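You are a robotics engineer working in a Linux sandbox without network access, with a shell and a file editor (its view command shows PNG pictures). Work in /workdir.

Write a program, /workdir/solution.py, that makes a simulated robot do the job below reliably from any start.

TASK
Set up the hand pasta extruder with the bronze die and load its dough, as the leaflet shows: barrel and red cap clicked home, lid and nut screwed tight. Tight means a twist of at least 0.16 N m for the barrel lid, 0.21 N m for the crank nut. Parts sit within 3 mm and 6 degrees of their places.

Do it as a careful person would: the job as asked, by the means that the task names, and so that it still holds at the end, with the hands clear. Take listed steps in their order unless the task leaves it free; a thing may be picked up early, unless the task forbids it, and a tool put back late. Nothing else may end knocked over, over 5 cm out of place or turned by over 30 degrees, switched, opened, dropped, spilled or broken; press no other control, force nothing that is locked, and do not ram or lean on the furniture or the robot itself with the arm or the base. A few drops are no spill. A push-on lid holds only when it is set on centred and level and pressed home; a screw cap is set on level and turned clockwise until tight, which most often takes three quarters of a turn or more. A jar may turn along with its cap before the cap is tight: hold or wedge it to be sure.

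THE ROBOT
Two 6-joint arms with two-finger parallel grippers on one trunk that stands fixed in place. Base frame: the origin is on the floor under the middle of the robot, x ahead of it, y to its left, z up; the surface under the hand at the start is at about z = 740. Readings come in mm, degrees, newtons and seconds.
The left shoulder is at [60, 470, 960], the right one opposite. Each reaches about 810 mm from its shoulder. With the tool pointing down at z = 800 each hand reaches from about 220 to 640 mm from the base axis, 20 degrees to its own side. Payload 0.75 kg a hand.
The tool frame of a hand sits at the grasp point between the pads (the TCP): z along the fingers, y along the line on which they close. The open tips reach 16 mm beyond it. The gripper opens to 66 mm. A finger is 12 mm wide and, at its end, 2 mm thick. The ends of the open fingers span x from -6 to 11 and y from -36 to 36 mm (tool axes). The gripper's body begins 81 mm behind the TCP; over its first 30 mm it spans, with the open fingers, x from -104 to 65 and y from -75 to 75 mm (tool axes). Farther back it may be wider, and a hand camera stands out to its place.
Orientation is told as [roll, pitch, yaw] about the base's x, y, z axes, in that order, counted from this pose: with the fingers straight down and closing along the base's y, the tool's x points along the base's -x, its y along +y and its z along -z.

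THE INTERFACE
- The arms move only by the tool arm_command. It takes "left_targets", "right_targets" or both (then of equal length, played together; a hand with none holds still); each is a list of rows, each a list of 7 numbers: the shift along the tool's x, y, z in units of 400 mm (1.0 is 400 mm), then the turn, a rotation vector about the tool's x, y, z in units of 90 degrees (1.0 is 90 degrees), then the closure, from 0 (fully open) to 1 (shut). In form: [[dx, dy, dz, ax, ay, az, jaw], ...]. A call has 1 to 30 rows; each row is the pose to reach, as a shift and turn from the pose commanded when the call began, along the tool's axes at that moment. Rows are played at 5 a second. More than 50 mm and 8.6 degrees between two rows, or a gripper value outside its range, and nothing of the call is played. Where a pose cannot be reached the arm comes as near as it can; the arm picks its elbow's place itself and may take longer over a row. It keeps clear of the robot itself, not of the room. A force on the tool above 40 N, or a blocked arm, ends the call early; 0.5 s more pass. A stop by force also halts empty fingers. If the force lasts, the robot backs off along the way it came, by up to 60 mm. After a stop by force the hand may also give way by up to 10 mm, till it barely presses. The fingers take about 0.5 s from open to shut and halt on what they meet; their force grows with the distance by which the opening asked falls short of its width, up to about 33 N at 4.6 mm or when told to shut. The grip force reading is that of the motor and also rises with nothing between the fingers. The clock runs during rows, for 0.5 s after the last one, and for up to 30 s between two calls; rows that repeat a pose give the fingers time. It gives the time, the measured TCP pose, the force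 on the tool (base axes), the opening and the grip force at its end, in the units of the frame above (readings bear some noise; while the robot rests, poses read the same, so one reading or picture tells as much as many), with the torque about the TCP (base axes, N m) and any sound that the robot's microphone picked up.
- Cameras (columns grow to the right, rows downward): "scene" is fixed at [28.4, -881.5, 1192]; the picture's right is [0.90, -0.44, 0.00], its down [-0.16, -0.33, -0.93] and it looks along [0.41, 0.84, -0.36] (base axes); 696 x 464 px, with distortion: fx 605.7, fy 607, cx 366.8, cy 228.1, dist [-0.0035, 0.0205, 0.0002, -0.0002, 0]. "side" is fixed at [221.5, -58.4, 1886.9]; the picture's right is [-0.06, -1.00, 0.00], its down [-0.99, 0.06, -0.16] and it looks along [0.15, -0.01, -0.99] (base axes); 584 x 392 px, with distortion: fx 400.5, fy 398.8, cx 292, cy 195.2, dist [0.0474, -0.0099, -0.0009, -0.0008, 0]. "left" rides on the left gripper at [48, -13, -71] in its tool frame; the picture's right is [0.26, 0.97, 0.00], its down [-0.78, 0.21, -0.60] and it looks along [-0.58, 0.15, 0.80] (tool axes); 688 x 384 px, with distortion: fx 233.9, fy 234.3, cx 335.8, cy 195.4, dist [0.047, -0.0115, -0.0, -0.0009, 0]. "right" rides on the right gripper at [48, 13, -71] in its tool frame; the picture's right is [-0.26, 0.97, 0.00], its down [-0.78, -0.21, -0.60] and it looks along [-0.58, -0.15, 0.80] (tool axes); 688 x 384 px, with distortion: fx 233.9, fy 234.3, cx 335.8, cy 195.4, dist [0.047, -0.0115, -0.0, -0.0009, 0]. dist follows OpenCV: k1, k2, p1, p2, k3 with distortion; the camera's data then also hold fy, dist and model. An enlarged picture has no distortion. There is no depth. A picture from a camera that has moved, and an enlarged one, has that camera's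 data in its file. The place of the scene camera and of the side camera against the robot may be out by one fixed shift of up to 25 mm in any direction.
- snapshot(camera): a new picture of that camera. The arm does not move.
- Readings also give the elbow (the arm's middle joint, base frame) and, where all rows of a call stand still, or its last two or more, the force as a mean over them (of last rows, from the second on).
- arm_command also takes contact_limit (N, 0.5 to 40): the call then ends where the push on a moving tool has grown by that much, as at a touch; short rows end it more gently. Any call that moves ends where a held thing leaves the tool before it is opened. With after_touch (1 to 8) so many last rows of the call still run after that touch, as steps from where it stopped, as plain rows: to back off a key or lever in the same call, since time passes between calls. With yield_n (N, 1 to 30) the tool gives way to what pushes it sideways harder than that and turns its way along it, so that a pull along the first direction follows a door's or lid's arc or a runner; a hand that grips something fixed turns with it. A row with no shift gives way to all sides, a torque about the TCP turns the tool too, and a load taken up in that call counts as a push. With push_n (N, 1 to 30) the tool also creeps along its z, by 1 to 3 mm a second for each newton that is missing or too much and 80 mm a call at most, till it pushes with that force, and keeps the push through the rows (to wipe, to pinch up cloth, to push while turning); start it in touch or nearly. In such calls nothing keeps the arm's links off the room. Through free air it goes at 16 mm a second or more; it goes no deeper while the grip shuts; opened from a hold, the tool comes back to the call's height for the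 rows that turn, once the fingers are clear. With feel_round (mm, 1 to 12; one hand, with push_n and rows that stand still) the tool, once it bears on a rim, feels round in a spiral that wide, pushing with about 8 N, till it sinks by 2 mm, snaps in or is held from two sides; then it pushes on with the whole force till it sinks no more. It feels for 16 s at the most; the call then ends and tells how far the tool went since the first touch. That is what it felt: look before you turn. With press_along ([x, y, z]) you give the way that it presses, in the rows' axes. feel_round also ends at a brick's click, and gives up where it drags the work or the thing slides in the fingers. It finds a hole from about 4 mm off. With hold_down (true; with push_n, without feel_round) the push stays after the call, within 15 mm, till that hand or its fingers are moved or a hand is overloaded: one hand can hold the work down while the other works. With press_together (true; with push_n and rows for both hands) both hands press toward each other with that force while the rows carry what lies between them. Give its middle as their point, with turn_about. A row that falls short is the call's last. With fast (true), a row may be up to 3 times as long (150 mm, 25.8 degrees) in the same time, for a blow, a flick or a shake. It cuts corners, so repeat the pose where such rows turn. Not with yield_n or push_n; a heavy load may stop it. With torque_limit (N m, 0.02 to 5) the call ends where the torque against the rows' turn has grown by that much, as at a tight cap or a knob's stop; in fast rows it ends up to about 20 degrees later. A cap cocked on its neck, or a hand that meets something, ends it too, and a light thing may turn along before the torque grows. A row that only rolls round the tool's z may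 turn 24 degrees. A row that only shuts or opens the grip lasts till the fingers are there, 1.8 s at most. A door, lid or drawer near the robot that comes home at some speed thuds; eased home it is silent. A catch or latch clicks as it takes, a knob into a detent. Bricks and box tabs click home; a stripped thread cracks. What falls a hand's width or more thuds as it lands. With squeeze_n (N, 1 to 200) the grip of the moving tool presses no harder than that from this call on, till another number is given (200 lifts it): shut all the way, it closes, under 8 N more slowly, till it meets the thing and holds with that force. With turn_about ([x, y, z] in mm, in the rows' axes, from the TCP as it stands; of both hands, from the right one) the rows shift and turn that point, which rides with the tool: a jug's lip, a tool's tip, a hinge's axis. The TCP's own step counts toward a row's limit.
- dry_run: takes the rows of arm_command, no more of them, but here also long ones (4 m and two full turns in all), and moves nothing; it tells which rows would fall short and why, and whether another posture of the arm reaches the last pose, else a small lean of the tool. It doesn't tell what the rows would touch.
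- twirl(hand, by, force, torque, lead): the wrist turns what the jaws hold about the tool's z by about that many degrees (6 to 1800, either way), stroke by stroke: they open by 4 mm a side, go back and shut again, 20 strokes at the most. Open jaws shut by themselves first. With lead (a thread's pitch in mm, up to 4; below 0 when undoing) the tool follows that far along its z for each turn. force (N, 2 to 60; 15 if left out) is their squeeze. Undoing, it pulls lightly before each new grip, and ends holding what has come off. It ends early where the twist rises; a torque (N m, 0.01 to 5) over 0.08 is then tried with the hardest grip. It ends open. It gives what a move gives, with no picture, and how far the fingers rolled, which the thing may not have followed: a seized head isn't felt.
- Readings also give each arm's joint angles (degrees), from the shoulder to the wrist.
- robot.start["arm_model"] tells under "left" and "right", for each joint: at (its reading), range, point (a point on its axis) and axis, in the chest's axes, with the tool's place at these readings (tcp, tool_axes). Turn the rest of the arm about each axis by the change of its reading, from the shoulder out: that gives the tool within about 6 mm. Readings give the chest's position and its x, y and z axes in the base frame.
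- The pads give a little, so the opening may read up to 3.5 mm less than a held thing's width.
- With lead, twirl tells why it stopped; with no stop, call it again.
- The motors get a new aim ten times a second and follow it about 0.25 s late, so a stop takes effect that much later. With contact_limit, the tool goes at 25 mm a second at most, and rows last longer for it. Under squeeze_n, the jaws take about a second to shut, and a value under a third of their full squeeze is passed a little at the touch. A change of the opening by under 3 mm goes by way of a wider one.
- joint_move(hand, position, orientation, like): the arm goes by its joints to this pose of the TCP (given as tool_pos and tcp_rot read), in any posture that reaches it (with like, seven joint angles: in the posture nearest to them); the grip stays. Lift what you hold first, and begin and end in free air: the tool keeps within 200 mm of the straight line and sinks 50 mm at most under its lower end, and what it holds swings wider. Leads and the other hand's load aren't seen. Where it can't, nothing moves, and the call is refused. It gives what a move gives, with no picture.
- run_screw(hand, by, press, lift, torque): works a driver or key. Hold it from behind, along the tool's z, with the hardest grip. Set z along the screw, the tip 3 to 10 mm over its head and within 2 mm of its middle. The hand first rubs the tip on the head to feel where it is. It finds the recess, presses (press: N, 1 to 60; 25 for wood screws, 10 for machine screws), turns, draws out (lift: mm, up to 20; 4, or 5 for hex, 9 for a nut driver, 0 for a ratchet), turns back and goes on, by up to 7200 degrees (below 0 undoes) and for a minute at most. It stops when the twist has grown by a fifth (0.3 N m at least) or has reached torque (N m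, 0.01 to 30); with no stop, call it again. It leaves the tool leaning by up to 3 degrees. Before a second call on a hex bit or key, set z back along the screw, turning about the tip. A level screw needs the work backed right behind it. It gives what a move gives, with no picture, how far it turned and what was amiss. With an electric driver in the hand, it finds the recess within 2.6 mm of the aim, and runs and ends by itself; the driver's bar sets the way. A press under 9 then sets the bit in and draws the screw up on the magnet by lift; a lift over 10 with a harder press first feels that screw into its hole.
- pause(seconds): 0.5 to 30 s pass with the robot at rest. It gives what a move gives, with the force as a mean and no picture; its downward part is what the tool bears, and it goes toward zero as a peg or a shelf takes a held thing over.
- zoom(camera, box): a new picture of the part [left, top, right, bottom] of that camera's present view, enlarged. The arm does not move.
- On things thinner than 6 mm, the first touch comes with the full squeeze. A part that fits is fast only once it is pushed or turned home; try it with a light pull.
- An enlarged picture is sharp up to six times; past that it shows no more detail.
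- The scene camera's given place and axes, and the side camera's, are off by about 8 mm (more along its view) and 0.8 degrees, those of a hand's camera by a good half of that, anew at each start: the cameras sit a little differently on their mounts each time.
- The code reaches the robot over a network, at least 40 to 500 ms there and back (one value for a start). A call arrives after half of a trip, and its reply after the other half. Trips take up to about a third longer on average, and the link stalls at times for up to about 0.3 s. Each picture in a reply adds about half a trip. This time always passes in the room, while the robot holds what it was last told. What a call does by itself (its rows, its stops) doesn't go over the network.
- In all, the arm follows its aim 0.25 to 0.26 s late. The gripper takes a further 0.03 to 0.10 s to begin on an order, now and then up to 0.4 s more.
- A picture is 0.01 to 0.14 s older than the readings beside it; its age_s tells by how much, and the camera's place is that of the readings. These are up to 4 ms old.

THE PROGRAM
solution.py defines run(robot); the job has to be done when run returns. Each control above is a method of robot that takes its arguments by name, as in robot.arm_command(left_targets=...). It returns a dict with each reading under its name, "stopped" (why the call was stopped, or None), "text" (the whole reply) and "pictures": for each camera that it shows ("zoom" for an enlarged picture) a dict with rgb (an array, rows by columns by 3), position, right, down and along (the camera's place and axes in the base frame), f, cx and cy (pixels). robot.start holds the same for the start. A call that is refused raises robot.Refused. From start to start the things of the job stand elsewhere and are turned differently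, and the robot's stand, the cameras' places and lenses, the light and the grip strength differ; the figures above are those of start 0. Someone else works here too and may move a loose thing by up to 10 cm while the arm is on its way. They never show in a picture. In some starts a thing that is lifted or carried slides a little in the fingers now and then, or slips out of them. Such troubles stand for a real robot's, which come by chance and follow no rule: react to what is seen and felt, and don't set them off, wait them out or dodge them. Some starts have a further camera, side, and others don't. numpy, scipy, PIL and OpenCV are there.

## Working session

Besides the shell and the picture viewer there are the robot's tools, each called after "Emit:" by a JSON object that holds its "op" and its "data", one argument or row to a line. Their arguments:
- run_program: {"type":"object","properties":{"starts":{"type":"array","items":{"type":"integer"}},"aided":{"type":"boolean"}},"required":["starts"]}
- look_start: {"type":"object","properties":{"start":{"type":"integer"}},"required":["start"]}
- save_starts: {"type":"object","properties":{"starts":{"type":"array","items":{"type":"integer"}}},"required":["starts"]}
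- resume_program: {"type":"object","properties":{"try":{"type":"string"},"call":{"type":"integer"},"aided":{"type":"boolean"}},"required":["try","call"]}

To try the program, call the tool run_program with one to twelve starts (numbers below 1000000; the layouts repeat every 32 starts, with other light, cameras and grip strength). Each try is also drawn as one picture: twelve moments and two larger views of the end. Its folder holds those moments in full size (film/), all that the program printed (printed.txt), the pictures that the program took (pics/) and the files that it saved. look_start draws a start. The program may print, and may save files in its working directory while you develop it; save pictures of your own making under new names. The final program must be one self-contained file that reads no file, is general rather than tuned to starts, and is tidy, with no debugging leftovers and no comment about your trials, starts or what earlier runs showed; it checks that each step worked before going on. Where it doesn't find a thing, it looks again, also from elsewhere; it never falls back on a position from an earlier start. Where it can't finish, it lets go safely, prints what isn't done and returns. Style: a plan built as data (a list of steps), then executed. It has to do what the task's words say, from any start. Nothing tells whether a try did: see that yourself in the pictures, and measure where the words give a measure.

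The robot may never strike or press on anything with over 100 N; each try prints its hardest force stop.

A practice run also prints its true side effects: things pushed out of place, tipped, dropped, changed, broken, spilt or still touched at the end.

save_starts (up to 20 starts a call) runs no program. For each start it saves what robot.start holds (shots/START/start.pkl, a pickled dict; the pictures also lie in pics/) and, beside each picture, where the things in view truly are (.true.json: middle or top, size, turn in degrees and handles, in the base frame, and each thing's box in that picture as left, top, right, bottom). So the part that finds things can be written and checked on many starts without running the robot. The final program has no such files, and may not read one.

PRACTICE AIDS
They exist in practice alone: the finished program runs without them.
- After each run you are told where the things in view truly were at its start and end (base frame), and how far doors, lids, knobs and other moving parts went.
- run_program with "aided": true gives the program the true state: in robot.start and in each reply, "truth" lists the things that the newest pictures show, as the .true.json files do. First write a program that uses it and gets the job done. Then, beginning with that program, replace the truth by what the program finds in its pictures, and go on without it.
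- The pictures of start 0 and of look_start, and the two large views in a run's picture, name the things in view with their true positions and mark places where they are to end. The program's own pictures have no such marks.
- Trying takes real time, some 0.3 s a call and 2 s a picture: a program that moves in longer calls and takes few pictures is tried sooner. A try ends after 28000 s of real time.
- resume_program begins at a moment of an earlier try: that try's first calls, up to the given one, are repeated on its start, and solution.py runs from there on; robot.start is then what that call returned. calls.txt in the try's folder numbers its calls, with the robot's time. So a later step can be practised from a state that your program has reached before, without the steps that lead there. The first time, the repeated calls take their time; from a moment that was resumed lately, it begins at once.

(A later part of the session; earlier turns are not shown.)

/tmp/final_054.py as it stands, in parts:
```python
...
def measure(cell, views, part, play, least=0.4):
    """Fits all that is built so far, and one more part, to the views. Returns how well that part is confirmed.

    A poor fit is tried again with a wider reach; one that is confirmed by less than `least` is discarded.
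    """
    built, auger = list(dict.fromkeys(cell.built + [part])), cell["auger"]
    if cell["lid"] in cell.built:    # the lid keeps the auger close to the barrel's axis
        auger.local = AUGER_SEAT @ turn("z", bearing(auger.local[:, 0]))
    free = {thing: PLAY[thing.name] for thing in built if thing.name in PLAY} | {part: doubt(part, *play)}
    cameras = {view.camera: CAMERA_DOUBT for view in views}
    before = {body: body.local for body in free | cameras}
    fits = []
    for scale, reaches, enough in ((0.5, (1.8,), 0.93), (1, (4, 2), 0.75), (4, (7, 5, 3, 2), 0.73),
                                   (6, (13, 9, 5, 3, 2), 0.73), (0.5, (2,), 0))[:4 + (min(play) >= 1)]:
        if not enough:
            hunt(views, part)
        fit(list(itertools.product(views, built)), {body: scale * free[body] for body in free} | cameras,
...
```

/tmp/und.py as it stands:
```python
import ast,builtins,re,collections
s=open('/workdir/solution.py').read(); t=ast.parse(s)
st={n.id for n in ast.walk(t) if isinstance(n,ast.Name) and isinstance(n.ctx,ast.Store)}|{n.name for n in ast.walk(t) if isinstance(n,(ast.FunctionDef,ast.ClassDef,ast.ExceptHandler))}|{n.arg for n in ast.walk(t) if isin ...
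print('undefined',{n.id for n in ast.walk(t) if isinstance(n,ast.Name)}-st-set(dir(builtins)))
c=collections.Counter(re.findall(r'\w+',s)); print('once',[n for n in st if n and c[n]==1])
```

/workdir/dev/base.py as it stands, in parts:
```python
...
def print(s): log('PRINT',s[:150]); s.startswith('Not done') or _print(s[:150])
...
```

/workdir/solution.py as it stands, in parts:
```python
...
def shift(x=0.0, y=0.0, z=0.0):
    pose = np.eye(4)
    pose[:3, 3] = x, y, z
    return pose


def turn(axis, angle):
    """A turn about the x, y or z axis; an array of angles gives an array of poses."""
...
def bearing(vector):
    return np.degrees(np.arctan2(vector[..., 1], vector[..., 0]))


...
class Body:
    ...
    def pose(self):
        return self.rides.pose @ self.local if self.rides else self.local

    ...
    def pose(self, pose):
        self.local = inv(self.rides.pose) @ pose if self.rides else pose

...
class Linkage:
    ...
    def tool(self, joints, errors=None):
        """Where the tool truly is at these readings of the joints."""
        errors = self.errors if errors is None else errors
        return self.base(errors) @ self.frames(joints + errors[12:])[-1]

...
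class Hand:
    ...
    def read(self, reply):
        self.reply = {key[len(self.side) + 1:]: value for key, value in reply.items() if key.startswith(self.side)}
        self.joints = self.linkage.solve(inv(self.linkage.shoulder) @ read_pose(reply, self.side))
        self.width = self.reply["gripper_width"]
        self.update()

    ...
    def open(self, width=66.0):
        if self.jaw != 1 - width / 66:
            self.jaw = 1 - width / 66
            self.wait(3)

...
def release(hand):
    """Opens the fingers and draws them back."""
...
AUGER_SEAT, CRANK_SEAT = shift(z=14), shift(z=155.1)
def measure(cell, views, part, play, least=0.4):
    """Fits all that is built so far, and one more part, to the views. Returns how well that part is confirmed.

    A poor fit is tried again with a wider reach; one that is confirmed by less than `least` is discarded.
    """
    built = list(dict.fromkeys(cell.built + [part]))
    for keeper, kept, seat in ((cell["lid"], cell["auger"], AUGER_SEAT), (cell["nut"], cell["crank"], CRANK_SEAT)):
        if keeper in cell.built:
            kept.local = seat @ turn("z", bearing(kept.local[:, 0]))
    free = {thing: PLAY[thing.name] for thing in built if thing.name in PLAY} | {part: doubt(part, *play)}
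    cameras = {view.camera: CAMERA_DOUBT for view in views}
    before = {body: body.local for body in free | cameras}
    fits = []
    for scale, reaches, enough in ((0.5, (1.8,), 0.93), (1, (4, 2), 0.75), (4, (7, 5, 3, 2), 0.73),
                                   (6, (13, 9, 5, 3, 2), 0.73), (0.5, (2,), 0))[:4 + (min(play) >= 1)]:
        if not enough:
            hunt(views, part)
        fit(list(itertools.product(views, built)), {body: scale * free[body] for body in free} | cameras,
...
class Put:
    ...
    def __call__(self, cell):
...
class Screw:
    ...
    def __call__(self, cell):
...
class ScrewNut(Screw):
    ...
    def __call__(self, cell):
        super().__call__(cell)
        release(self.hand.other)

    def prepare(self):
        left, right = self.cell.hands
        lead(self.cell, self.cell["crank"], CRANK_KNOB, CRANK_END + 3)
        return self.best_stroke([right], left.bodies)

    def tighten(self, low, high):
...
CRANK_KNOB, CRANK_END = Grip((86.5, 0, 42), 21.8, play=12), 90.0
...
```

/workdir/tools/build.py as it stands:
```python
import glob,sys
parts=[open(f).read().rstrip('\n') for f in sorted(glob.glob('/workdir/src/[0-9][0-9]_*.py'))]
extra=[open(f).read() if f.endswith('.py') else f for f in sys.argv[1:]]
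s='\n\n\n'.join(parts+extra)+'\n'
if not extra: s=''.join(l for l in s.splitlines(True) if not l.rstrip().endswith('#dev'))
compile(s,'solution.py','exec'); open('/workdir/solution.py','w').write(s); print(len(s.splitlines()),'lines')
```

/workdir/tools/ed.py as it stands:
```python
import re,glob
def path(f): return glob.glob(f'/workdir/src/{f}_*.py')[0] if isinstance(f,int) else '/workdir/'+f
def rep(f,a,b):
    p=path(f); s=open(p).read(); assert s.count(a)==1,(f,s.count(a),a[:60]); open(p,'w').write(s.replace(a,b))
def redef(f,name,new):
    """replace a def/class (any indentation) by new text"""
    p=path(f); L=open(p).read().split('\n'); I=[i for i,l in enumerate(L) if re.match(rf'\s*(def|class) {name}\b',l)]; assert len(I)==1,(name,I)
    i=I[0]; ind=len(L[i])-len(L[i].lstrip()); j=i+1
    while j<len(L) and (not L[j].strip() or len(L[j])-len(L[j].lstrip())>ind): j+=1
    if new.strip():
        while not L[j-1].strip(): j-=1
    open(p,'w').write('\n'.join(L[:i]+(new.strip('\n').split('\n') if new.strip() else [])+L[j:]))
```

```bash
cd /workdir; export OMP_NUM_THREADS=1; cat > /tmp/e4.py <<'E'
exec(open('tools/ed.py').read())
rep(85,'''    built = list(dict.fromkeys(cell.built + [part]))
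    for keeper, kept, seat in ((cell["lid"], cell["auger"], AUGER_SEAT), (cell["nut"], cell["crank"], CRANK_SEAT)):
        if keeper in cell.built:
            kept.local = seat @ turn("z", bearing(kept.local[:, 0]))
''','''    built, auger = list(dict.fromkeys(cell.built + [part])), cell["auger"]
    if cell["lid"] in cell.built:    # the lid keeps the auger close to the barrel's axis
        auger.local = AUGER_SEAT @ turn("z", bearing(auger.local[:, 0]))
''')
rep(85,'''        super().__call__(cell)
        release(self.hand.other)
''','''        try:
            super().__call__(cell)
        finally:    # the crank is mostly hidden during this work, but the holding hand tells where it is
            if cell.hands[0].grip is CRANK_KNOB:
                hub = (cell["auger"].pose @ CRANK_SEAT)[:3, 3]
                cell["crank"].pose = shift(*hub) @ turn("z", bearing(cell.hands[0].tool.pose[:3, 3] - hub))
        release(self.hand.other)
''')
E
python3 /tmp/e4.py; python3 tools/build.py; python3 /tmp/und.py; awk 'length>120' solution.py; diff /tmp/final_054.py solution.py; timeout 170 tools/dryall 2 11 | cut -c1-400
```

```text
2757 lines
undefined set()
once ['__getitem__']
665a666,669
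>     def swivel(self, joints):
>         """Degrees by which the tool may swing sideways before the forearm's roll comes to its end."""
>         return np.nan_to_num((170 - np.abs(joints[..., 3])) * np.sin(np.radians(joints[..., 4])))
> 
1743a1748
>     costs += (np.maximum(margin + 15 - hand.linkage.swivel(postures).min(0), 0) / 8) ** 2
2096c2101
< AUGER_SEAT = shift(z=14)
---
> AUGER_SEAT, CRANK_SEAT = shift(z=14), shift(z=155.1)
2178,2179c2183
<             for step in self.way[self.way[:, 2, 3] > self.height]:
<                 bring(self.hand, step @ self.goal)
---
>             self.withdraw()
2279a2284,2293
>     def withdraw(self):
>         """Lifts the part off after a mishap. If the arm cannot do that, the part is let go where it is."""
>         for foot in (self.goal, shift(z=-self.height) @ self.part.pose):
>             with contextlib.suppress(Trouble):
>                 for step in self.way[self.way[:, 2, 3] > self.height]:
>                     bring(self.hand, step @ foot)
>                 return
>         self.cell.note(self.part, found=False)
>         release(self.hand)
> 
2296a2311,2327
> class Sink(Put):
>     """The step of lowering the auger, turned so that the crank, as it lies, is easy to put on its square."""
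> 
>     def best_seat(self):
>         crank, angles = self.cell["crank"], np.arange(114, 163, 6)
>         seats, taking = AUGER_SEAT @ turn("z", angles + 90), efforts(self.cell, crank, crank.pose, LIFT)
>         costs = [cheapest(taking, efforts(self.cell, crank, goal, LIFT, True))[0]
>                  for goal in self.base.pose @ seats @ CRANK_SEAT]
>         blurred = np.convolve(np.pad(np.minimum(costs, 30), 1, "edge"), (0.25, 0.5, 0.25), "valid")
>         return seats[(blurred + np.abs(angles - 132) / 15).argmin()]
> 
>     def offer(self):
>         if self.astray > 15:
>             self.seat = self.best_seat()
>         super().offer()
> 
> 
2304c2335
<         self.seat = seats[np.abs(wrap(bearing((self.base.pose @ seats)[:, :, 0]) - 125)).argmin()]
---
>         self.seat = seats[np.abs(wrap(bearing((self.base.pose @ seats)[:, :, 0]) - 138)).argmin()]
2508c2539,2544
<         super().__call__(cell)
---
>         try:
>             super().__call__(cell)
>         finally:    # the crank is mostly hidden during this work, but the holding hand tells where it is
>             if cell.hands[0].grip is CRANK_KNOB:
>                 hub = (cell["auger"].pose @ CRANK_SEAT)[:3, 3]
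>                 cell["crank"].pose = shift(*hub) @ turn("z", bearing(cell.hands[0].tool.pose[:3, 3] - hub))
2523,2525c2559,2561
<         hand, holder, crank = self.hand, self.hand.other, self.cell["crank"]
<         rest, push = holder.tool.pose, -crank.pose[:3, 1]
<         high = min(high, bearing(crank.pose[:, 0]) + 15)
---
>         hand, holder = self.hand, self.hand.other
>         rest, push = holder.tool.pose, -(self.axis @ turn("z", CRANK_END))[:3, 1]
>         high = min(high, CRANK_END + 16)
2612c2648
<     for span in (30, 90, 180):
---
>     for span, slide in ((30, 0), (90, 6), (180, 12)):
2616c2652
<         if match(views, part, (1, 1, 2, 3), [sweep(part, views, poses, 0)[1]], 0.65):
---
>         if match(views, part, (1 + slide / 4, 1, 2, 3), [sweep(part, views, poses, k)[1] for k in {0, slide}], 0.65):
2642c2678
<         align(cell, 4)
---
>         align(cell, 3.3)
2668c2704
<     ("lower the auger into the barrel", Put("auger", "barrel", AUGER_SEAT @ turn("z", 135), (136,), 26, leeway=2.8)),
---
>     ("lower the auger into the barrel", Sink("auger", "barrel", AUGER_SEAT @ turn("z", 135), (136,), 26, leeway=2.8)),
2671c2707
<     ("put the crank on the auger", Key("crank", "auger", shift(z=155.1), (33.7, 20.5), 11, leeway=4, slant=9)),
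---
>     ("put the crank on the auger", Key("crank", "auger", CRANK_SEAT, (33.7, 20.5), 11, leeway=4, slant=9)),
L2 ring[471 100] 1271s cpu93 | OUT: 22s | auger: HIT right/left finger -5 in bring | stand_the_barrel_upright: HIT right/lid -2 in straighten
L11 ring[571  50] 1545s cpu96 | OUT: 20s | funnel:2x | auger:2x 14s | lid:2x | nut:2x | stand_the_barrel_upright: HIT right/lid -2 in straighten
```

```bash
cd /workdir; cp solution.py /tmp/final_055.py; rm -rf /tmp/src_055; cp -r src /tmp/src_055; grep -c "#dev" solution.py; df -h /workdir | tail -1
```

```text
0
/dev/vda        252G   15G   67G  18% /
```

Emit:
{"op": "run_program", "data": {
  "starts": [132,134,139,140,141,142,145,146,147,148]
}}

```text
start 132: the program ran to its end; ended at 2479 s after 996 calls; force stops 0; side effects: none; picture: runs/055_start132/film.png
truly, at the start (base frame, mm): small floured pan middle [393.0, 225.0, 750.0], turned -123.0 degrees; swing wire arm middle [416.0, 354.0, 751.0], turned 180.0 degrees; bronze rigatoni die middle [372.0, -216.0, 751.0], turned 11.0 degrees; hopper funnel middle [343.0, -16.0, 758.0], turned 25.0 degrees; feed auger middle [347.0, -334.0, 834.0], turned -139.0 degrees; extruder crank middle [457.0, -327.0, 751.0], turned -73.0 degrees; firm dough ball middle [699.0, 234.0, 754.0], turned -99.0 degrees; firm dough ball middle [493.0, 470.0, 754.0], turned 7.0 degrees; loop pusher middle [595.0, 202.0, 786.0], turned -82.0 degrees; post cap middle [402.0, 99.0, 748.0], turned 117.0 degrees; extruder barrel middle [654.0, -181.0, 815.0], turned 82.0 degrees; barrel lid middle [454.0, -189.0, 755.0], turned -74.0 degrees; crank nut middle [613.0, -420.0, 749.0], turned -91.0 degrees; steel spaghetti die middle [356.0, -115.0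, 751.0], turned -90.0 degrees; extruder stand middle [531.0, 6.0, 785.0], turned -90.0 degrees; dough board middle [571.0, 315.0, 744.0], turned -90.0 degrees
truly, at the end (base frame, mm): small floured pan middle [513.0, 0.0, 764.0], turned -90.0 degrees; swing wire arm middle [459.0, 117.0, 801.0], turned 166.0 degrees; bronze rigatoni die middle [521.0, 1.0, 820.0], turned 56.0 degrees; hopper funnel middle [518.0, -65.0, 932.0], turned 32.0 degrees; feed auger middle [521.0, -1.0, 925.0], turned -8.0 degrees; extruder crank middle [519.0, 43.0, 1018.0], turned 91.0 degrees; firm dough ball middle [518.0, -63.0, 890.0], turned 134.0 degrees; firm dough ball middle [521.0, -65.0, 861.0], turned -92.0 degrees; loop pusher middle [519.0, -65.0, 951.0], turned 87.0 degrees; post cap middle [521.0, 88.0, 821.0], turned -13.0 degrees; extruder barrel middle [520.0, -27.0, 892.0], turned -91.0 degrees; barrel lid middle [520.0, -1.0, 970.0], turned 30.0 degrees; crank nut middle [520.0, 0.0, 1017.0], turned 90.0 degrees
While trying to put the crank on the auger: the right arm does not reach.
While trying to put the pusher on the dough: the pusher is not on its seat.
The extruder is set up and loaded.

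start 134: the program ran to its end; ended at 2326 s after 885 calls; force stops 0; side effects: none; picture: runs/055_start134/film.png
truly, at the start (base frame, mm): small floured pan middle [380.0, 230.0, 750.0], turned -79.0 degrees; swing wire arm middle [371.0, 399.0, 751.0], turned -124.0 degrees; bronze rigatoni die middle [337.0, 37.0, 751.0], turned -150.0 degrees; hopper funnel middle [729.0, 267.0, 758.0], turned 65.0 degrees; feed auger middle [623.0, -17.0, 834.0], turned 116.0 degrees; extruder crank middle [312.0, -288.0, 751.0], turned -76.0 degrees; firm dough ball middle [615.0, 109.0, 754.0], turned 140.0 degrees; firm dough ball middle [653.0, 225.0, 754.0], turned -90.0 degrees; loop pusher middle [579.0, 449.0, 786.0], turned -26.0 degrees; post cap middle [271.0, 191.0, 748.0], turned 83.0 degrees; extruder barrel middle [443.0, -482.0, 766.0], turned 144.0 degrees; barrel lid middle [420.0, -218.0, 755.0], turned -4.0 degrees; crank nut middle [411.0, -343.0, 749.0], turned 13.0 degrees; steel spaghetti die middle [306.0, -115.0, 751.0], turned -90.0 degrees; extruder stand middle [481.0, 6.0, 785.0], turned -90.0 degrees; drying block middle [534.0, -287.0, 750.0], turned -96.0 degrees
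truly, at the end (base frame, mm): small floured pan middle [463.0, -1.0, 764.0], turned -90.0 degrees; swing wire arm middle [410.0, 118.0, 801.0], turned 165.0 degrees; bronze rigatoni die middle [471.0, 0.0, 820.0], turned -140.0 degrees; hopper funnel middle [469.0, -64.0, 932.0], turned -3.0 degrees; feed auger middle [470.0, 0.0, 925.0], turned 83.0 degrees; extruder crank middle [469.0, 44.0, 1018.0], turned 91.0 degrees; firm dough ball middle [471.0, -65.0, 890.0], turned 84.0 degrees; firm dough ball middle [470.0, -63.0, 861.0], turned -119.0 degrees; loop pusher middle [469.0, -63.0, 951.0], turned -91.0 degrees; post cap middle [471.0, 88.0, 821.0], turned 88.0 degrees; extruder barrel middle [470.0, -27.0, 892.0], turned -91.0 degrees; barrel lid middle [470.0, 0.0, 970.0], turned -94.0 degrees; crank nut middle [470.0, 1.0, 1017.0], turned 46.0 degrees
While trying to put the pusher on the dough: the pusher is not on its seat.
The extruder is set up and loaded.

start 139: the program ran to its end; ended at 2841 s after 1221 calls; force stops 0; side effects: none; picture: runs/055_start139/film.png
truly, at the start (base frame, mm): small floured pan middle [436.0, 243.0, 750.0], turned -100.0 degrees; swing wire arm middle [524.0, 562.0, 751.0], turned 167.0 degrees; bronze rigatoni die middle [416.0, 26.0, 751.0], turned -53.0 degrees; hopper funnel middle [411.0, 396.0, 758.0], turned 8.0 degrees; feed auger middle [725.0, -145.0, 834.0], turned -61.0 degrees; extruder crank middle [502.0, -269.0, 751.0], turned -70.0 degrees; firm dough ball middle [553.0, 435.0, 755.0], turned 45.0 degrees; firm dough ball middle [386.0, 144.0, 754.0], turned 159.0 degrees; loop pusher middle [660.0, 286.0, 786.0], turned -164.0 degrees; post cap middle [682.0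, 210.0, 748.0], turned 82.0 degrees; extruder barrel middle [583.0, -420.0, 815.0], turned -176.0 degrees; barrel lid middle [517.0, -148.0, 755.0], turned 178.0 degrees; crank nut middle [366.0, -346.0, 749.0], turned 141.0 degrees; steel spaghetti die middle [406.0, -65.0, 751.0], turned -90.0 degrees; extruder stand middle [581.0, 56.0, 785.0], turned -90.0 degrees; drying block middle [631.0, -225.0, 750.0], turned -90.0 degrees
truly, at the end (base frame, mm): small floured pan middle [564.0, 49.0, 764.0], turned -90.0 degrees; swing wire arm middle [509.0, 165.0, 801.0], turned 167.0 degrees; bronze rigatoni die middle [572.0, 49.0, 820.0], turned -39.0 degrees; hopper funnel middle [571.0, -14.0, 932.0], turned -65.0 degrees; feed auger middle [571.0, 49.0, 925.0], turned 171.0 degrees; extruder crank middle [572.0, 93.0, 1019.0], turned 89.0 degrees; firm dough ball middle [571.0, -13.0, 861.0], turned 120.0 degrees; firm dough ball middle [570.0, -16.0, 890.0], turned 164.0 degrees; loop pusher middle [571.0, -15.0, 951.0], turned -91.0 degrees; post cap middle [571.0, 138.0, 821.0], turned 35.0 degrees; extruder barrel middle [571.0, 23.0, 892.0], turned -91.0 degrees; barrel lid middle [572.0, 49.0, 970.0], turned -123.0 degrees; crank nut middle [571.0, 50.0, 1017.0], turned 179.0 degrees
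While trying to put the crank on the auger: the right arm does not reach.
The extruder is set up and loaded.

start 140: the program ran to its end; ended at 2075 s after 816 calls; force stops 0; side effects: none; picture: runs/055_start140/film.png
truly, at the start (base frame, mm): small floured pan middle [366.0, 176.0, 750.0], turned -178.0 degrees; swing wire arm middle [416.0, 430.0, 751.0], turned 110.0 degrees; bronze rigatoni die middle [645.0, -265.0, 751.0], turned -74.0 degrees; hopper funnel middle [500.0, 141.0, 758.0], turned -79.0 degrees; feed auger middle [469.0, -216.0, 834.0], turned -131.0 degrees; extruder crank middle [393.0, -346.0, 751.0], turned -115.0 degrees; firm dough ball middle [601.0, 182.0, 762.0], turned 24.0 degrees; firm dough ball middle [605.0, 45.0, 754.0], turned -78.0 degrees; loop pusher middle [468.0, 289.0, 786.0], turned -152.0 degrees; post cap middle [315.0, 69.0, 748.0], turned 96.0 degrees; extruder barrel middle [589.0, -505.0, 815.0], turned -93.0 degrees; barrel lid middle [343.0, -466.0, 755.0], turned -92.0 degrees; crank nut middle [309.0, -80.0, 749.0], turned 98.0 degrees; steel spaghetti die middle [306.0, -165.0, 751.0], turned -90.0 degrees; dough board middle [616.0, 230.0, 744.0], turned -125.0 degrees; extruder stand middle [481.0, -44.0, 785.0], turned -90.0 degrees
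truly, at the end (base frame, mm): small floured pan middle [463.0, -51.0, 764.0], turned 90.0 degrees; swing wire arm middle [409.0, 66.0, 801.0], turned 166.0 degrees; bronze rigatoni die middle [471.0, -50.0, 820.0], turned -54.0 degrees; hopper funnel middle [470.0, -114.0, 932.0], turned -40.0 degrees; feed auger middle [471.0, -50.0, 926.0], turned 171.0 degrees; extruder crank middle [471.0, -5.0, 1018.0], turned 89.0 degrees; firm dough ball middle [470.0, -113.0, 862.0], turned -40.0 degrees; firm dough ball middle [471.0, -112.0, 890.0], turned -146.0 degrees; loop pusher middle [468.0, -113.0, 950.0], turned 88.0 degrees; post cap middle [471.0, 38.0, 821.0], turned 47.0 degrees; extruder barrel middle [470.0, -77.0, 892.0], turned -91.0 degrees; barrel lid middle [470.0, -50.0, 970.0], turned 47.0 degrees; crank nut middle [470.0, -48.0, 1017.0], turned 179.0 degrees; drying block middle [511.0, -322.0, 750.0], turned -94.0 degrees
The extruder is set up and loaded.

start 141: the program ran to its end; ended at 2459 s after 914 calls; force stops 0; side effects: none; picture: runs/055_start141/film.png
truly, at the start (base frame, mm): small floured pan middle [338.0, 242.0, 750.0], turned -102.0 degrees; swing wire arm middle [341.0, 425.0, 751.0], turned 63.0 degrees; bronze rigatoni die middle [390.0, -147.0, 751.0], turned 78.0 degrees; hopper funnel middle [323.0, 102.0, 758.0], turned 154.0 degrees; feed auger middle [632.0, -246.0, 834.0], turned -10.0 degrees; extruder crank middle [405.0, -278.0, 751.0], turned -81.0 degrees; firm dough ball middle [590.0, 233.0, 754.0], turned 144.0 degrees; firm dough ball middle [639.0, 302.0, 754.0], turned -77.0 degrees; loop pusher middle [434.0, 383.0, 786.0], turned -106.0 degrees; post cap middle [304.0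, 30.0, 748.0], turned -26.0 degrees; extruder barrel middle [653.0, -83.0, 796.0], turned 114.0 degrees; barrel lid middle [625.0, -11.0, 755.0], turned -177.0 degrees; crank nut middle [256.0, -329.0, 749.0], turned 77.0 degrees; steel spaghetti die middle [306.0, -65.0, 751.0], turned -90.0 degrees; extruder stand middle [481.0, 56.0, 785.0], turned -90.0 degrees; drying block middle [531.0, -225.0, 750.0], turned -90.0 degrees
truly, at the end (base frame, mm): small floured pan middle [464.0, 50.0, 764.0], turned 91.0 degrees; swing wire arm middle [409.0, 167.0, 801.0], turned 166.0 degrees; bronze rigatoni die middle [472.0, 50.0, 820.0], turned 113.0 degrees; hopper funnel middle [470.0, -14.0, 932.0], turned 123.0 degrees; feed auger middle [471.0, 50.0, 925.0], turned -97.0 degrees; extruder crank middle [470.0, 94.0, 1018.0], turned 92.0 degrees; firm dough ball middle [468.0, -15.0, 890.0], turned -124.0 degrees; firm dough ball middle [470.0, -13.0, 861.0], turned -3.0 degrees; loop pusher middle [470.0, -14.0, 950.0], turned 88.0 degrees; post cap middle [471.0, 138.0, 821.0], turned 9.0 degrees; extruder barrel middle [471.0, 23.0, 892.0], turned -91.0 degrees; barrel lid middle [471.0, 49.0, 970.0], turned -175.0 degrees; crank nut middle [471.0, 51.0, 1017.0], turned 47.0 degrees; dough board middle [521.0, 365.0, 744.0], turned -90.0 degrees
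While trying to click the barrel into the ring: the right arm does not reach.
The extruder is set up and loaded.

start 142: the program ran to its end; ended at 2499 s after 869 calls; force stops 0; side effects: none; picture: runs/055_start142/film.png
truly, at the start (base frame, mm): small floured pan middle [361.0, 309.0, 750.0], turned -82.0 degrees; swing wire arm middle [356.0, 436.0, 751.0], turned 165.0 degrees; bronze rigatoni die middle [302.0, 76.0, 751.0], turned 180.0 degrees; hopper funnel middle [513.0, 216.0, 758.0], turned 103.0 degrees; feed auger middle [585.0, -106.0, 834.0], turned 126.0 degrees; extruder crank middle [333.0, -271.0, 751.0], turned -104.0 degrees; firm dough ball middle [651.0, 298.0, 754.0], turned -159.0 degrees; firm dough ball middle [684.0, 423.0, 754.0], turned 89.0 degrees; loop pusher middle [522.0, 478.0, 786.0], turned 5.0 degrees; post cap middle [284.0, 215.0, 748.0], turned -15.0 degrees; extruder barrel middle [645.0, -335.0, 815.0], turned -43.0 degrees; barrel lid middle [387.0, -118.0, 755.0], turned -9.0 degrees; crank nut middle [330.0, -394.0, 749.0], turned 172.0 degrees; steel spaghetti die middle [306.0, -65.0, 751.0], turned -90.0 degrees; extruder stand middle [481.0, 56.0, 785.0], turned -90.0 degrees; dough board middle [521.0, 365.0, 744.0], turned -90.0 degrees
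truly, at the end (base frame, mm): small floured pan middle [462.0, 49.0, 764.0], turned -90.0 degrees; swing wire arm middle [410.0, 168.0, 801.0], turned 165.0 degrees; bronze rigatoni die middle [472.0, 50.0, 820.0], turned -166.0 degrees; hopper funnel middle [470.0, -15.0, 932.0], turned 66.0 degrees; feed auger middle [471.0, 49.0, 925.0], turned 84.0 degrees; extruder crank middle [468.0, 92.0, 1019.0], turned 93.0 degrees; firm dough ball middle [470.0, -17.0, 861.0], turned -94.0 degrees; firm dough ball middle [472.0, -15.0, 889.0], turned 148.0 degrees; loop pusher middle [470.0, -15.0, 950.0], turned -90.0 degrees; post cap middle [471.0, 138.0, 821.0], turned -4.0 degrees; extruder barrel middle [471.0, 22.0, 892.0], turned -91.0 degrees; barrel lid middle [471.0, 48.0, 970.0], turned -66.0 degrees; crank nut middle [470.0, 49.0, 1017.0], turned -123.0 degrees; dough board middle [521.0, 365.0, 744.0], turned -90.0 degrees
The extruder is set up and loaded.

start 145: the program ran to its end; ended at 2092 s after 848 calls; force stops 0; side effects: none; picture: runs/055_start145/film.png
truly, at the start (base frame, mm): small floured pan middle [315.0, 222.0, 750.0], turned -8.0 degrees; swing wire arm middle [309.0, 441.0, 751.0], turned -121.0 degrees; bronze rigatoni die middle [296.0, -188.0, 751.0], turned -14.0 degrees; hopper funnel middle [551.0, 426.0, 758.0], turned 91.0 degrees; feed auger middle [310.0, -322.0, 834.0], turned -25.0 degrees; extruder crank middle [413.0, -346.0, 751.0], turned -81.0 degrees; firm dough ball middle [474.0, 492.0, 754.0], turned 122.0 degrees; firm dough ball middle [399.0, 238.0, 755.0], turned 12.0 degrees; loop pusher middle [562.0, 205.0, 786.0], turned 159.0 degrees; post cap middle [504.0, 168.0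, 748.0], turned -85.0 degrees; extruder barrel middle [653.0, -401.0, 815.0], turned 14.0 degrees; barrel lid middle [299.0, -33.0, 755.0], turned -59.0 degrees; crank nut middle [517.0, -147.0, 749.0], turned -12.0 degrees; steel spaghetti die middle [306.0, -115.0, 751.0], turned -90.0 degrees; extruder stand middle [481.0, 6.0, 785.0], turned -90.0 degrees; dough board middle [455.0, 280.0, 744.0], turned -100.0 degrees
truly, at the end (base frame, mm): small floured pan middle [462.0, 0.0, 764.0], turned -90.0 degrees; swing wire arm middle [409.0, 117.0, 801.0], turned 166.0 degrees; bronze rigatoni die middle [472.0, 1.0, 820.0], turned 15.0 degrees; hopper funnel middle [469.0, -64.0, 932.0], turned 106.0 degrees; feed auger middle [470.0, 0.0, 925.0], turned 81.0 degrees; extruder crank middle [470.0, 44.0, 1018.0], turned 90.0 degrees; firm dough ball middle [469.0, -65.0, 861.0], turned -14.0 degrees; firm dough ball middle [468.0, -62.0, 890.0], turned 150.0 degrees; loop pusher middle [469.0, -64.0, 950.0], turned -91.0 degrees; post cap middle [471.0, 88.0, 821.0], turned -165.0 degrees; extruder barrel middle [471.0, -27.0, 892.0], turned -91.0 degrees; barrel lid middle [471.0, -1.0, 970.0], turned 10.0 degrees; crank nut middle [470.0, 1.0, 1017.0], turned 134.0 degrees; dough board middle [455.0, 280.0, 744.0], turned -100.0 degrees
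The extruder is set up and loaded.

start 146: the program ran to its end; ended at 2456 s after 953 calls; force stops 0; side effects: none; picture: runs/055_start146/film.png
truly, at the start (base frame, mm): small floured pan middle [364.0, 184.0, 750.0], turned -176.0 degrees; swing wire arm middle [391.0, 395.0, 751.0], turned -69.0 degrees; bronze rigatoni die middle [371.0, -91.0, 751.0], turned -161.0 degrees; hopper funnel middle [596.0, 124.0, 758.0], turned 159.0 degrees; feed auger middle [467.0, -492.0, 834.0], turned 123.0 degrees; extruder crank middle [430.0, -295.0, 751.0], turned -107.0 degrees; firm dough ball middle [504.0, 147.0, 754.0], turned 104.0 degrees; firm dough ball middle [654.0, 54.0, 754.0], turned 180.0 degrees; loop pusher middle [664.0, 226.0, 786.0], turned -129.0 degrees; post cap middle [403.0, -5.0, 748.0], turned 57.0 degrees; extruder barrel middle [701.0, -495.0, 766.0], turned -120.0 degrees; barrel lid middle [713.0, -266.0, 755.0], turned -127.0 degrees; crank nut middle [350.0, -7.0, 749.0], turned 7.0 degrees; steel spaghetti die middle [356.0, -165.0, 751.0], turned -90.0 degrees; extruder stand middle [531.0, -44.0, 785.0], turned -90.0 degrees; dough board middle [571.0, 265.0, 744.0], turned -90.0 degrees
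truly, at the end (base frame, mm): small floured pan middle [513.0, -51.0, 764.0], turned -90.0 degrees; swing wire arm middle [459.0, 65.0, 801.0], turned 167.0 degrees; bronze rigatoni die middle [521.0, -50.0, 820.0], turned -171.0 degrees; hopper funnel middle [520.0, -115.0, 932.0], turned 164.0 degrees; feed auger middle [521.0, -51.0, 925.0], turned 173.0 degrees; extruder crank middle [520.0, -7.0, 1018.0], turned 91.0 degrees; firm dough ball middle [522.0, -113.0, 861.0], turned 61.0 degrees; firm dough ball middle [521.0, -115.0, 890.0], turned 64.0 degrees; loop pusher middle [520.0, -114.0, 951.0], turned 91.0 degrees; post cap middle [521.0, 38.0, 821.0], turned 48.0 degrees; extruder barrel middle [521.0, -78.0, 892.0], turned -90.0 degrees; barrel lid middle [521.0, -51.0, 970.0], turned -106.0 degrees; crank nut middle [521.0, -50.0, 1017.0], turned 136.0 degrees
While trying to put the pusher on the dough: the pusher is not on its seat.
The extruder is set up and loaded.

start 147: the program ran to its end; ended at 2289 s after 862 calls; force stops 0; side effects: none; picture: runs/055_start147/film.png
truly, at the start (base frame, mm): small floured pan middle [387.0, 342.0, 750.0], turned -93.0 degrees; swing wire arm middle [325.0, 514.0, 751.0], turned 31.0 degrees; bronze rigatoni die middle [307.0, 83.0, 751.0], turned 86.0 degrees; hopper funnel middle [670.0, 333.0, 758.0], turned 76.0 degrees; feed auger middle [292.0, -227.0, 834.0], turned 131.0 degrees; extruder crank middle [374.0, -310.0, 751.0], turned -99.0 degrees; firm dough ball middle [465.0, 225.0, 754.0], turned -128.0 degrees; firm dough ball middle [569.0, 254.0, 754.0], turned 116.0 degrees; loop pusher middle [670.0, 243.0, 786.0], turned -23.0 degrees; post cap middle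 [346.0, 159.0, 748.0], turned -140.0 degrees; extruder barrel middle [546.0, -411.0, 815.0], turned 14.0 degrees; barrel lid middle [390.0, -162.0, 755.0], turned 39.0 degrees; crank nut middle [639.0, -323.0, 749.0], turned 97.0 degrees; steel spaghetti die middle [306.0, -65.0, 751.0], turned -90.0 degrees; dough board middle [521.0, 365.0, 744.0], turned -90.0 degrees; extruder stand middle [481.0, 56.0, 785.0], turned -90.0 degrees
truly, at the end (base frame, mm): small floured pan middle [462.0, 50.0, 764.0], turned 90.0 degrees; swing wire arm middle [409.0, 166.0, 801.0], turned 166.0 degrees; bronze rigatoni die middle [471.0, 49.0, 820.0], turned 90.0 degrees; hopper funnel middle [469.0, -15.0, 932.0], turned 10.0 degrees; feed auger middle [471.0, 49.0, 925.0], turned 82.0 degrees; extruder crank middle [471.0, 93.0, 1018.0], turned 90.0 degrees; firm dough ball middle [469.0, -15.0, 861.0], turned 6.0 degrees; firm dough ball middle [471.0, -15.0, 890.0], turned -147.0 degrees; loop pusher middle [470.0, -15.0, 950.0], turned -92.0 degrees; post cap middle [471.0, 138.0, 821.0], turned -160.0 degrees; extruder barrel middle [471.0, 22.0, 892.0], turned -91.0 degrees; barrel lid middle [471.0, 49.0, 970.0], turned 82.0 degrees; crank nut middle [471.0, 50.0, 1017.0], turned -135.0 degrees; dough board middle [521.0, 365.0, 744.0], turned -90.0 degrees
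The extruder is set up and loaded.

start 148: the program ran to its end; ended at 3088 s after 1106 calls; force stops 0; side effects: none; picture: runs/055_start148/film.png
truly, at the start (base frame, mm): small floured pan middle [405.0, 270.0, 750.0], turned -110.0 degrees; swing wire arm middle [402.0, 502.0, 751.0], turned 142.0 degrees; bronze rigatoni die middle [726.0, -236.0, 751.0], turned -154.0 degrees; hopper funnel middle [589.0, 233.0, 758.0], turned 59.0 degrees; feed auger middle [312.0, -249.0, 834.0], turned -45.0 degrees; extruder crank middle [419.0, -186.0, 751.0], turned -112.0 degrees; firm dough ball middle [670.0, 296.0, 754.0], turned -31.0 degrees; firm dough ball middle [514.0, 461.0, 754.0], turned 130.0 degrees; loop pusher middle [756.0, 391.0, 786.0], turned -128.0 degrees; post cap middle [369.0, -12.0, 748.0], turned -163.0 degrees; extruder barrel middle [692.0, -394.0, 815.0], turned 112.0 degrees; barrel lid middle [374.0, 62.0, 755.0], turned -34.0 degrees; crank nut middle [294.0, -56.0, 749.0], turned 93.0 degrees; steel spaghetti die middle [356.0, -65.0, 751.0], turned -90.0 degrees; extruder stand middle [531.0, 56.0, 785.0], turned -90.0 degrees; dough board middle [571.0, 365.0, 744.0], turned -90.0 degrees
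truly, at the end (base frame, mm): small floured pan middle [513.0, 49.0, 764.0], turned 90.0 degrees; swing wire arm middle [459.0, 167.0, 801.0], turned 165.0 degrees; bronze rigatoni die middle [522.0, 50.0, 820.0], turned -55.0 degrees; hopper funnel middle [521.0, -15.0, 932.0], turned 62.0 degrees; feed auger middle [521.0, 50.0, 925.0], turned -96.0 degrees; extruder crank middle [520.0, 93.0, 1018.0], turned 92.0 degrees; firm dough ball middle [520.0, -13.0, 890.0], turned -58.0 degrees; firm dough ball middle [520.0, -15.0, 861.0], turned -134.0 degrees; loop pusher middle [521.0, -14.0, 951.0], turned -90.0 degrees; post cap middle [521.0, 138.0, 821.0], turned -120.0 degrees; extruder barrel middle [521.0, 23.0, 892.0], turned -90.0 degrees; barrel lid middle [521.0, 49.0, 971.0], turned -89.0 degrees; crank nut middle [521.0, 51.0, 1017.0], turned -44.0 degrees
While trying to hang the wire arm on the post: the wire arm is not on its seat.
While trying to click the barrel into the ring: the right arm does not reach.
The extruder is set up and loaded.
```

```bash
cd /workdir; cmp solution.py /tmp/final_055.py && cmp solution.py runs/055_start132/solution.py && echo same; cat > /tmp/chk.py <<'E'
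import numpy as np,cv2
# ring | pan wire(yaw) die funnel auger crank(yaw) lowball topball pusher cap barrel(yaw) lid nut
D={132:[(521,0),(513,0),(459,117,166),(521,1),(518,-65),(521,-1),(519,43,91),(521,-65),(518,-63),(519,-65),(521,88),(520,-27,-91),(520,-1),(520,0)],
134:[(471,0),(463,-1),(410,118,165),(471,0),(469,-64),(470,0),(469,44,91),(470,-63),(471,-65),(469,-63),(471,88),(470,-27,-91),(470,0),(470,1)],
139:[(571,50),(564,49),(509,165,167),(572,49),(571,-14),(571,49),(572,93,89),(571,-13),(570,-16),(571,-15),(571,138),(571,23,-91),(572,49),(571,50)],
140:[(471,-50),(463,-51),(409,66,166),(471,-50),(470,-114),(471,-50),(471,-5,89),(470,-113),(471,-112),(468,-113),(471,38),(470,-77,-91),(470,-50),(470,-48)],
141:[(471,50),(464,50),(409,167,166),(472,50),(470,-14),(471,50),(470,94,92),(470,-13),(468,-15),(470,-14),(471,138),(471,23,-91),(471,49),(471,51)],
142:[(471,50),(462,49),(410,168,165),(472,50),(470,-15),(471,49),(468,92,93),(470,-17),(472,-15),(470,-15),(471,138),(471,22,-91),(471,48),(470,49)],
145:[(471,0),(462,0),(409,117,166),(472,1),(469,-64),(470,0),(470,44,90),(469,-65),(468,-62),(469,-64),(471,88),(471,-27,-91),(471,-1),(470,1)],
146:[(521,-50),(513,-51),(459,65,167),(521,-50),(520,-115),(521,-51),(520,-7,91),(522,-113),(521,-115),(520,-114),(521,38),(521,-78,-90),(521,-51),(521,-50)],
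147:[(471,50),(462,50),(409,166,166),(471,49),(469,-15),(471,49),(471,93,90),(469,-15),(471,-15),(470,-15),(471,138),(471,22,-91),(471,49),(471,50)],
148:[(521,50),(513,49),(459,167,165),(522,50),(521,-15),(521,50),(520,93,92),(520,-15),(520,-13),(521,-14),(521,138),(521,23,-90),(521,49),(521,51)]}
N='pan wire die funnel auger crank ball1 ball2 pusher cap barrel lid nut'.split()
nom=dict(zip(N,[(-8.5,0),(-61,117),(0,0),(0,-64),(0,0),(0,44),(0,-64),(0,-64),(0,-64),(0,88),(0,-27),(0,0),(0,0)]))
for s,r in D.items():
    R=np.array(r[0]); P=dict(zip(N,r[1:])); a={n:np.hypot(*(P[n][:2]-R-nom[n])) for n in N}
    b=dict(a); y=np.radians(P['barrel'][2]); hop=np.array(P['barrel'][:2])+37*np.array([np.cos(y),np.sin(y)])
    for n in('funnel','ball1','ball2','pusher'): b[n]=np.hypot(*(P[n]-hop))
    y=np.radians(P['crank'][2]); b['crank']=np.hypot(*(P['crank'][:2]-44*np.array([np.cos(y),np.sin(y)])-P['auger']))
    print(s,'vs stand >3:',{n:round(float(v),1) for n,v in a.items() if v>3},'| vs own base, worst:',max(b,key=b.get),round(max(b.values()),1))
ims=[cv2.resize(cv2.imread(f'runs/055_start{s}/film.png')[400:600,970:1270],(480,320),interpolation=cv2.INTER_CUBIC) for s in D]
import glob
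ims=[]
for s in D:
    f=sorted(glob.glob(f'runs/055_start{s}/film/*'))
    f=[x for x in f if x.endswith(('png','jpg'))][11]; im=cv2.resize(cv2.imread(f),(480,320),interpolation=cv2.INTER_AREA); cv2.putText(im,str(s),(4,40),0,.7,(0,255,255),2); ims.append(im)
ims+=[ims[0]*0]*2
cv2.imwrite('/tmp/ends.png',np.vstack([np.hstack(ims[i:i+4]) for i in (0,4,8)]))
E
python3 /tmp/chk.py; grep -nE "open\(['\"]|pickle|truth|#dev|\blog\(|imwrite|\bstart [0-9]|trial" solution.py | head; grep -n "print(" solution.py; sed -n 1,28p solution.py
```

```text
same
132 vs stand >3: {'funnel': 3.2, 'ball2': 3.2} | vs own base, worst: ball1 1.9
134 vs stand >3: {} | vs own base, worst: ball2 1.9
139 vs stand >3: {} | vs own base, worst: wire 2.2
140 vs stand >3: {'pusher': 3.2} | vs own base, worst: ball2 2.6
141 vs stand >3: {'ball2': 3.2} | vs own base, worst: ball2 2.6
142 vs stand >3: {'crank': 3.6, 'ball1': 3.2} | vs own base, worst: ball1 2.0
145 vs stand >3: {'ball2': 3.6} | vs own base, worst: ball2 3.1
146 vs stand >3: {} | vs own base, worst: wire 2.2
147 vs stand >3: {} | vs own base, worst: wire 1.4
148 vs stand >3: {} | vs own base, worst: ball1 1.4
393:            tones = np.log(cv2.GaussianBlur(self.rgb.astype(np.float32), (0, 0), blur) + 25)
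887:        shades = np.log(cv2.GaussianBlur(view.rgb.astype(np.float32), (0, 0), 0.7) + 8)
2742:            print(f"While trying to {text}: {trouble}.")
2754:            print(f"Could not {text}: {trouble}.")
2755:            print("Not done: " + "; ".join(text for text, _ in PLAN[done:]) + ".")
2757:    print("The extruder is set up and loaded.")
"""Assembles the hand pasta extruder as its leaflet shows.

The parts are found, and followed while they are fitted, by matching solid models of them to the
edges in the hand cameras' pictures. The extruder's stand serves as the target on which both arms
are calibrated. Lengths are in mm, angles in degrees, poses are 4 x 4 matrices in the base frame.
"""
import contextlib
import functools
import itertools
import operator

import cv2
import numpy as np
from scipy.spatial import ConvexHull, cKDTree
from scipy.spatial.distance import cdist
from scipy.spatial.transform import Rotation

TABLE = 740.0
WORK_MIDDLE, WORK_HALF = np.array([530.0, 0.0]), np.array([330.0, 680.0])
TOP_MIDDLE, TOP_HALF = np.array([100.0, 0.0]), np.array([345.0, 595.0])    # the table top, seen from the stand
UP = np.array([0.0, 0.0, 1.0])
norm = np.linalg.norm
first = operator.itemgetter(0)


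class Trouble(Exception):
    """A step did not work."""
```

View /tmp/ends.png

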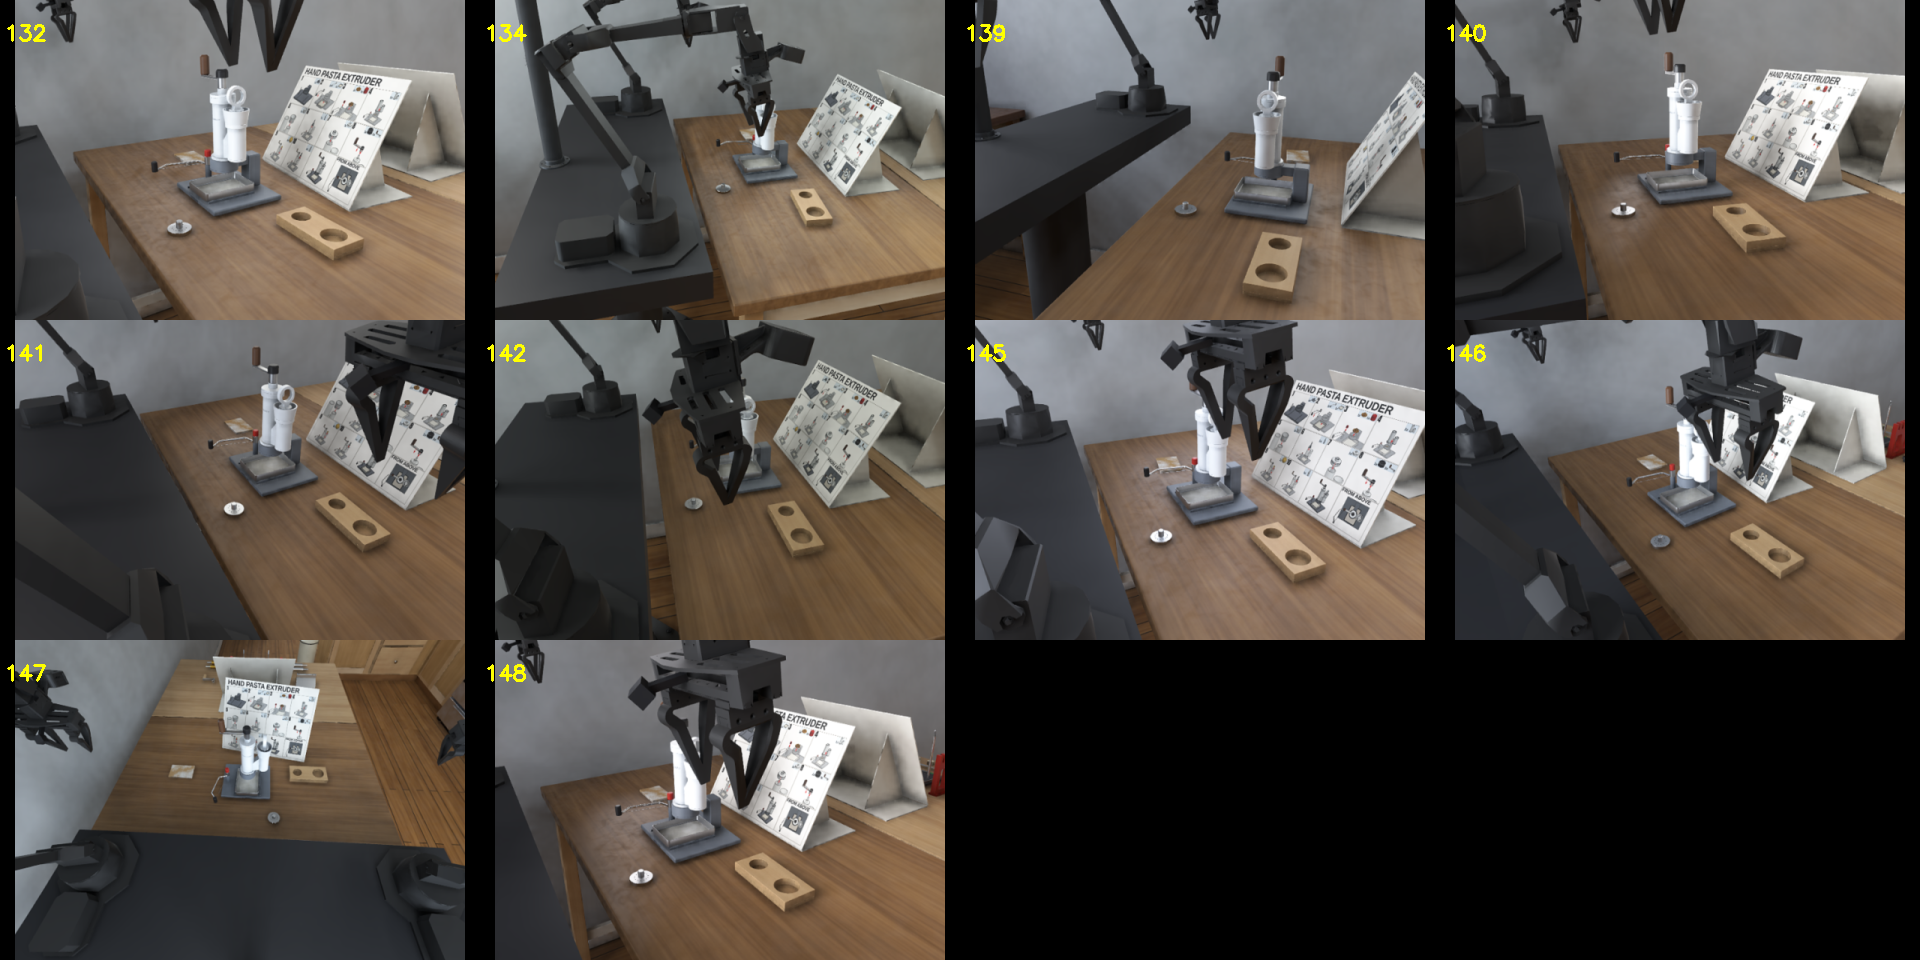

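View /workdir/runs/055_start132/film.png

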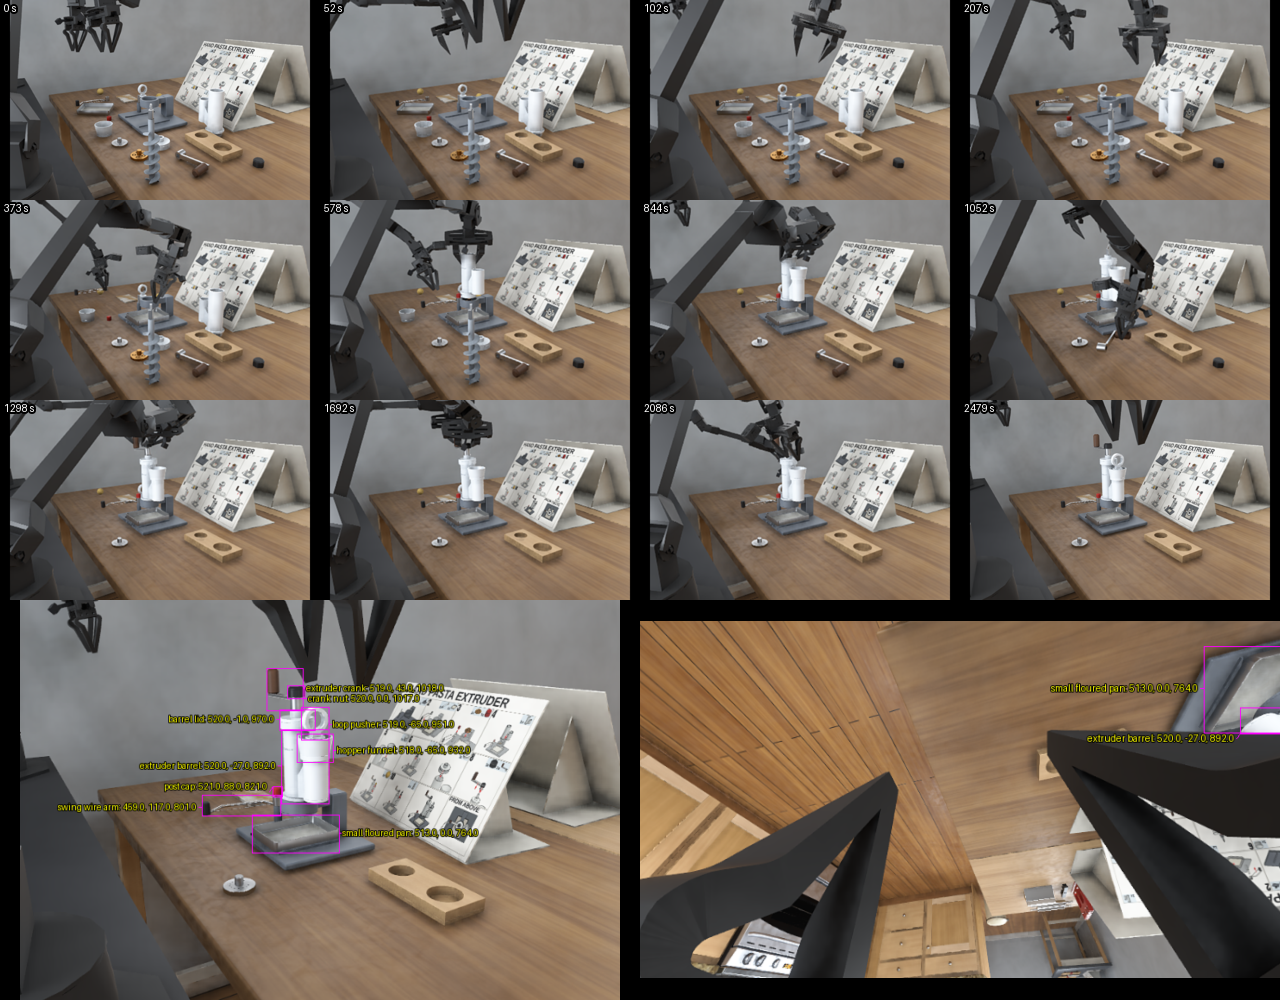

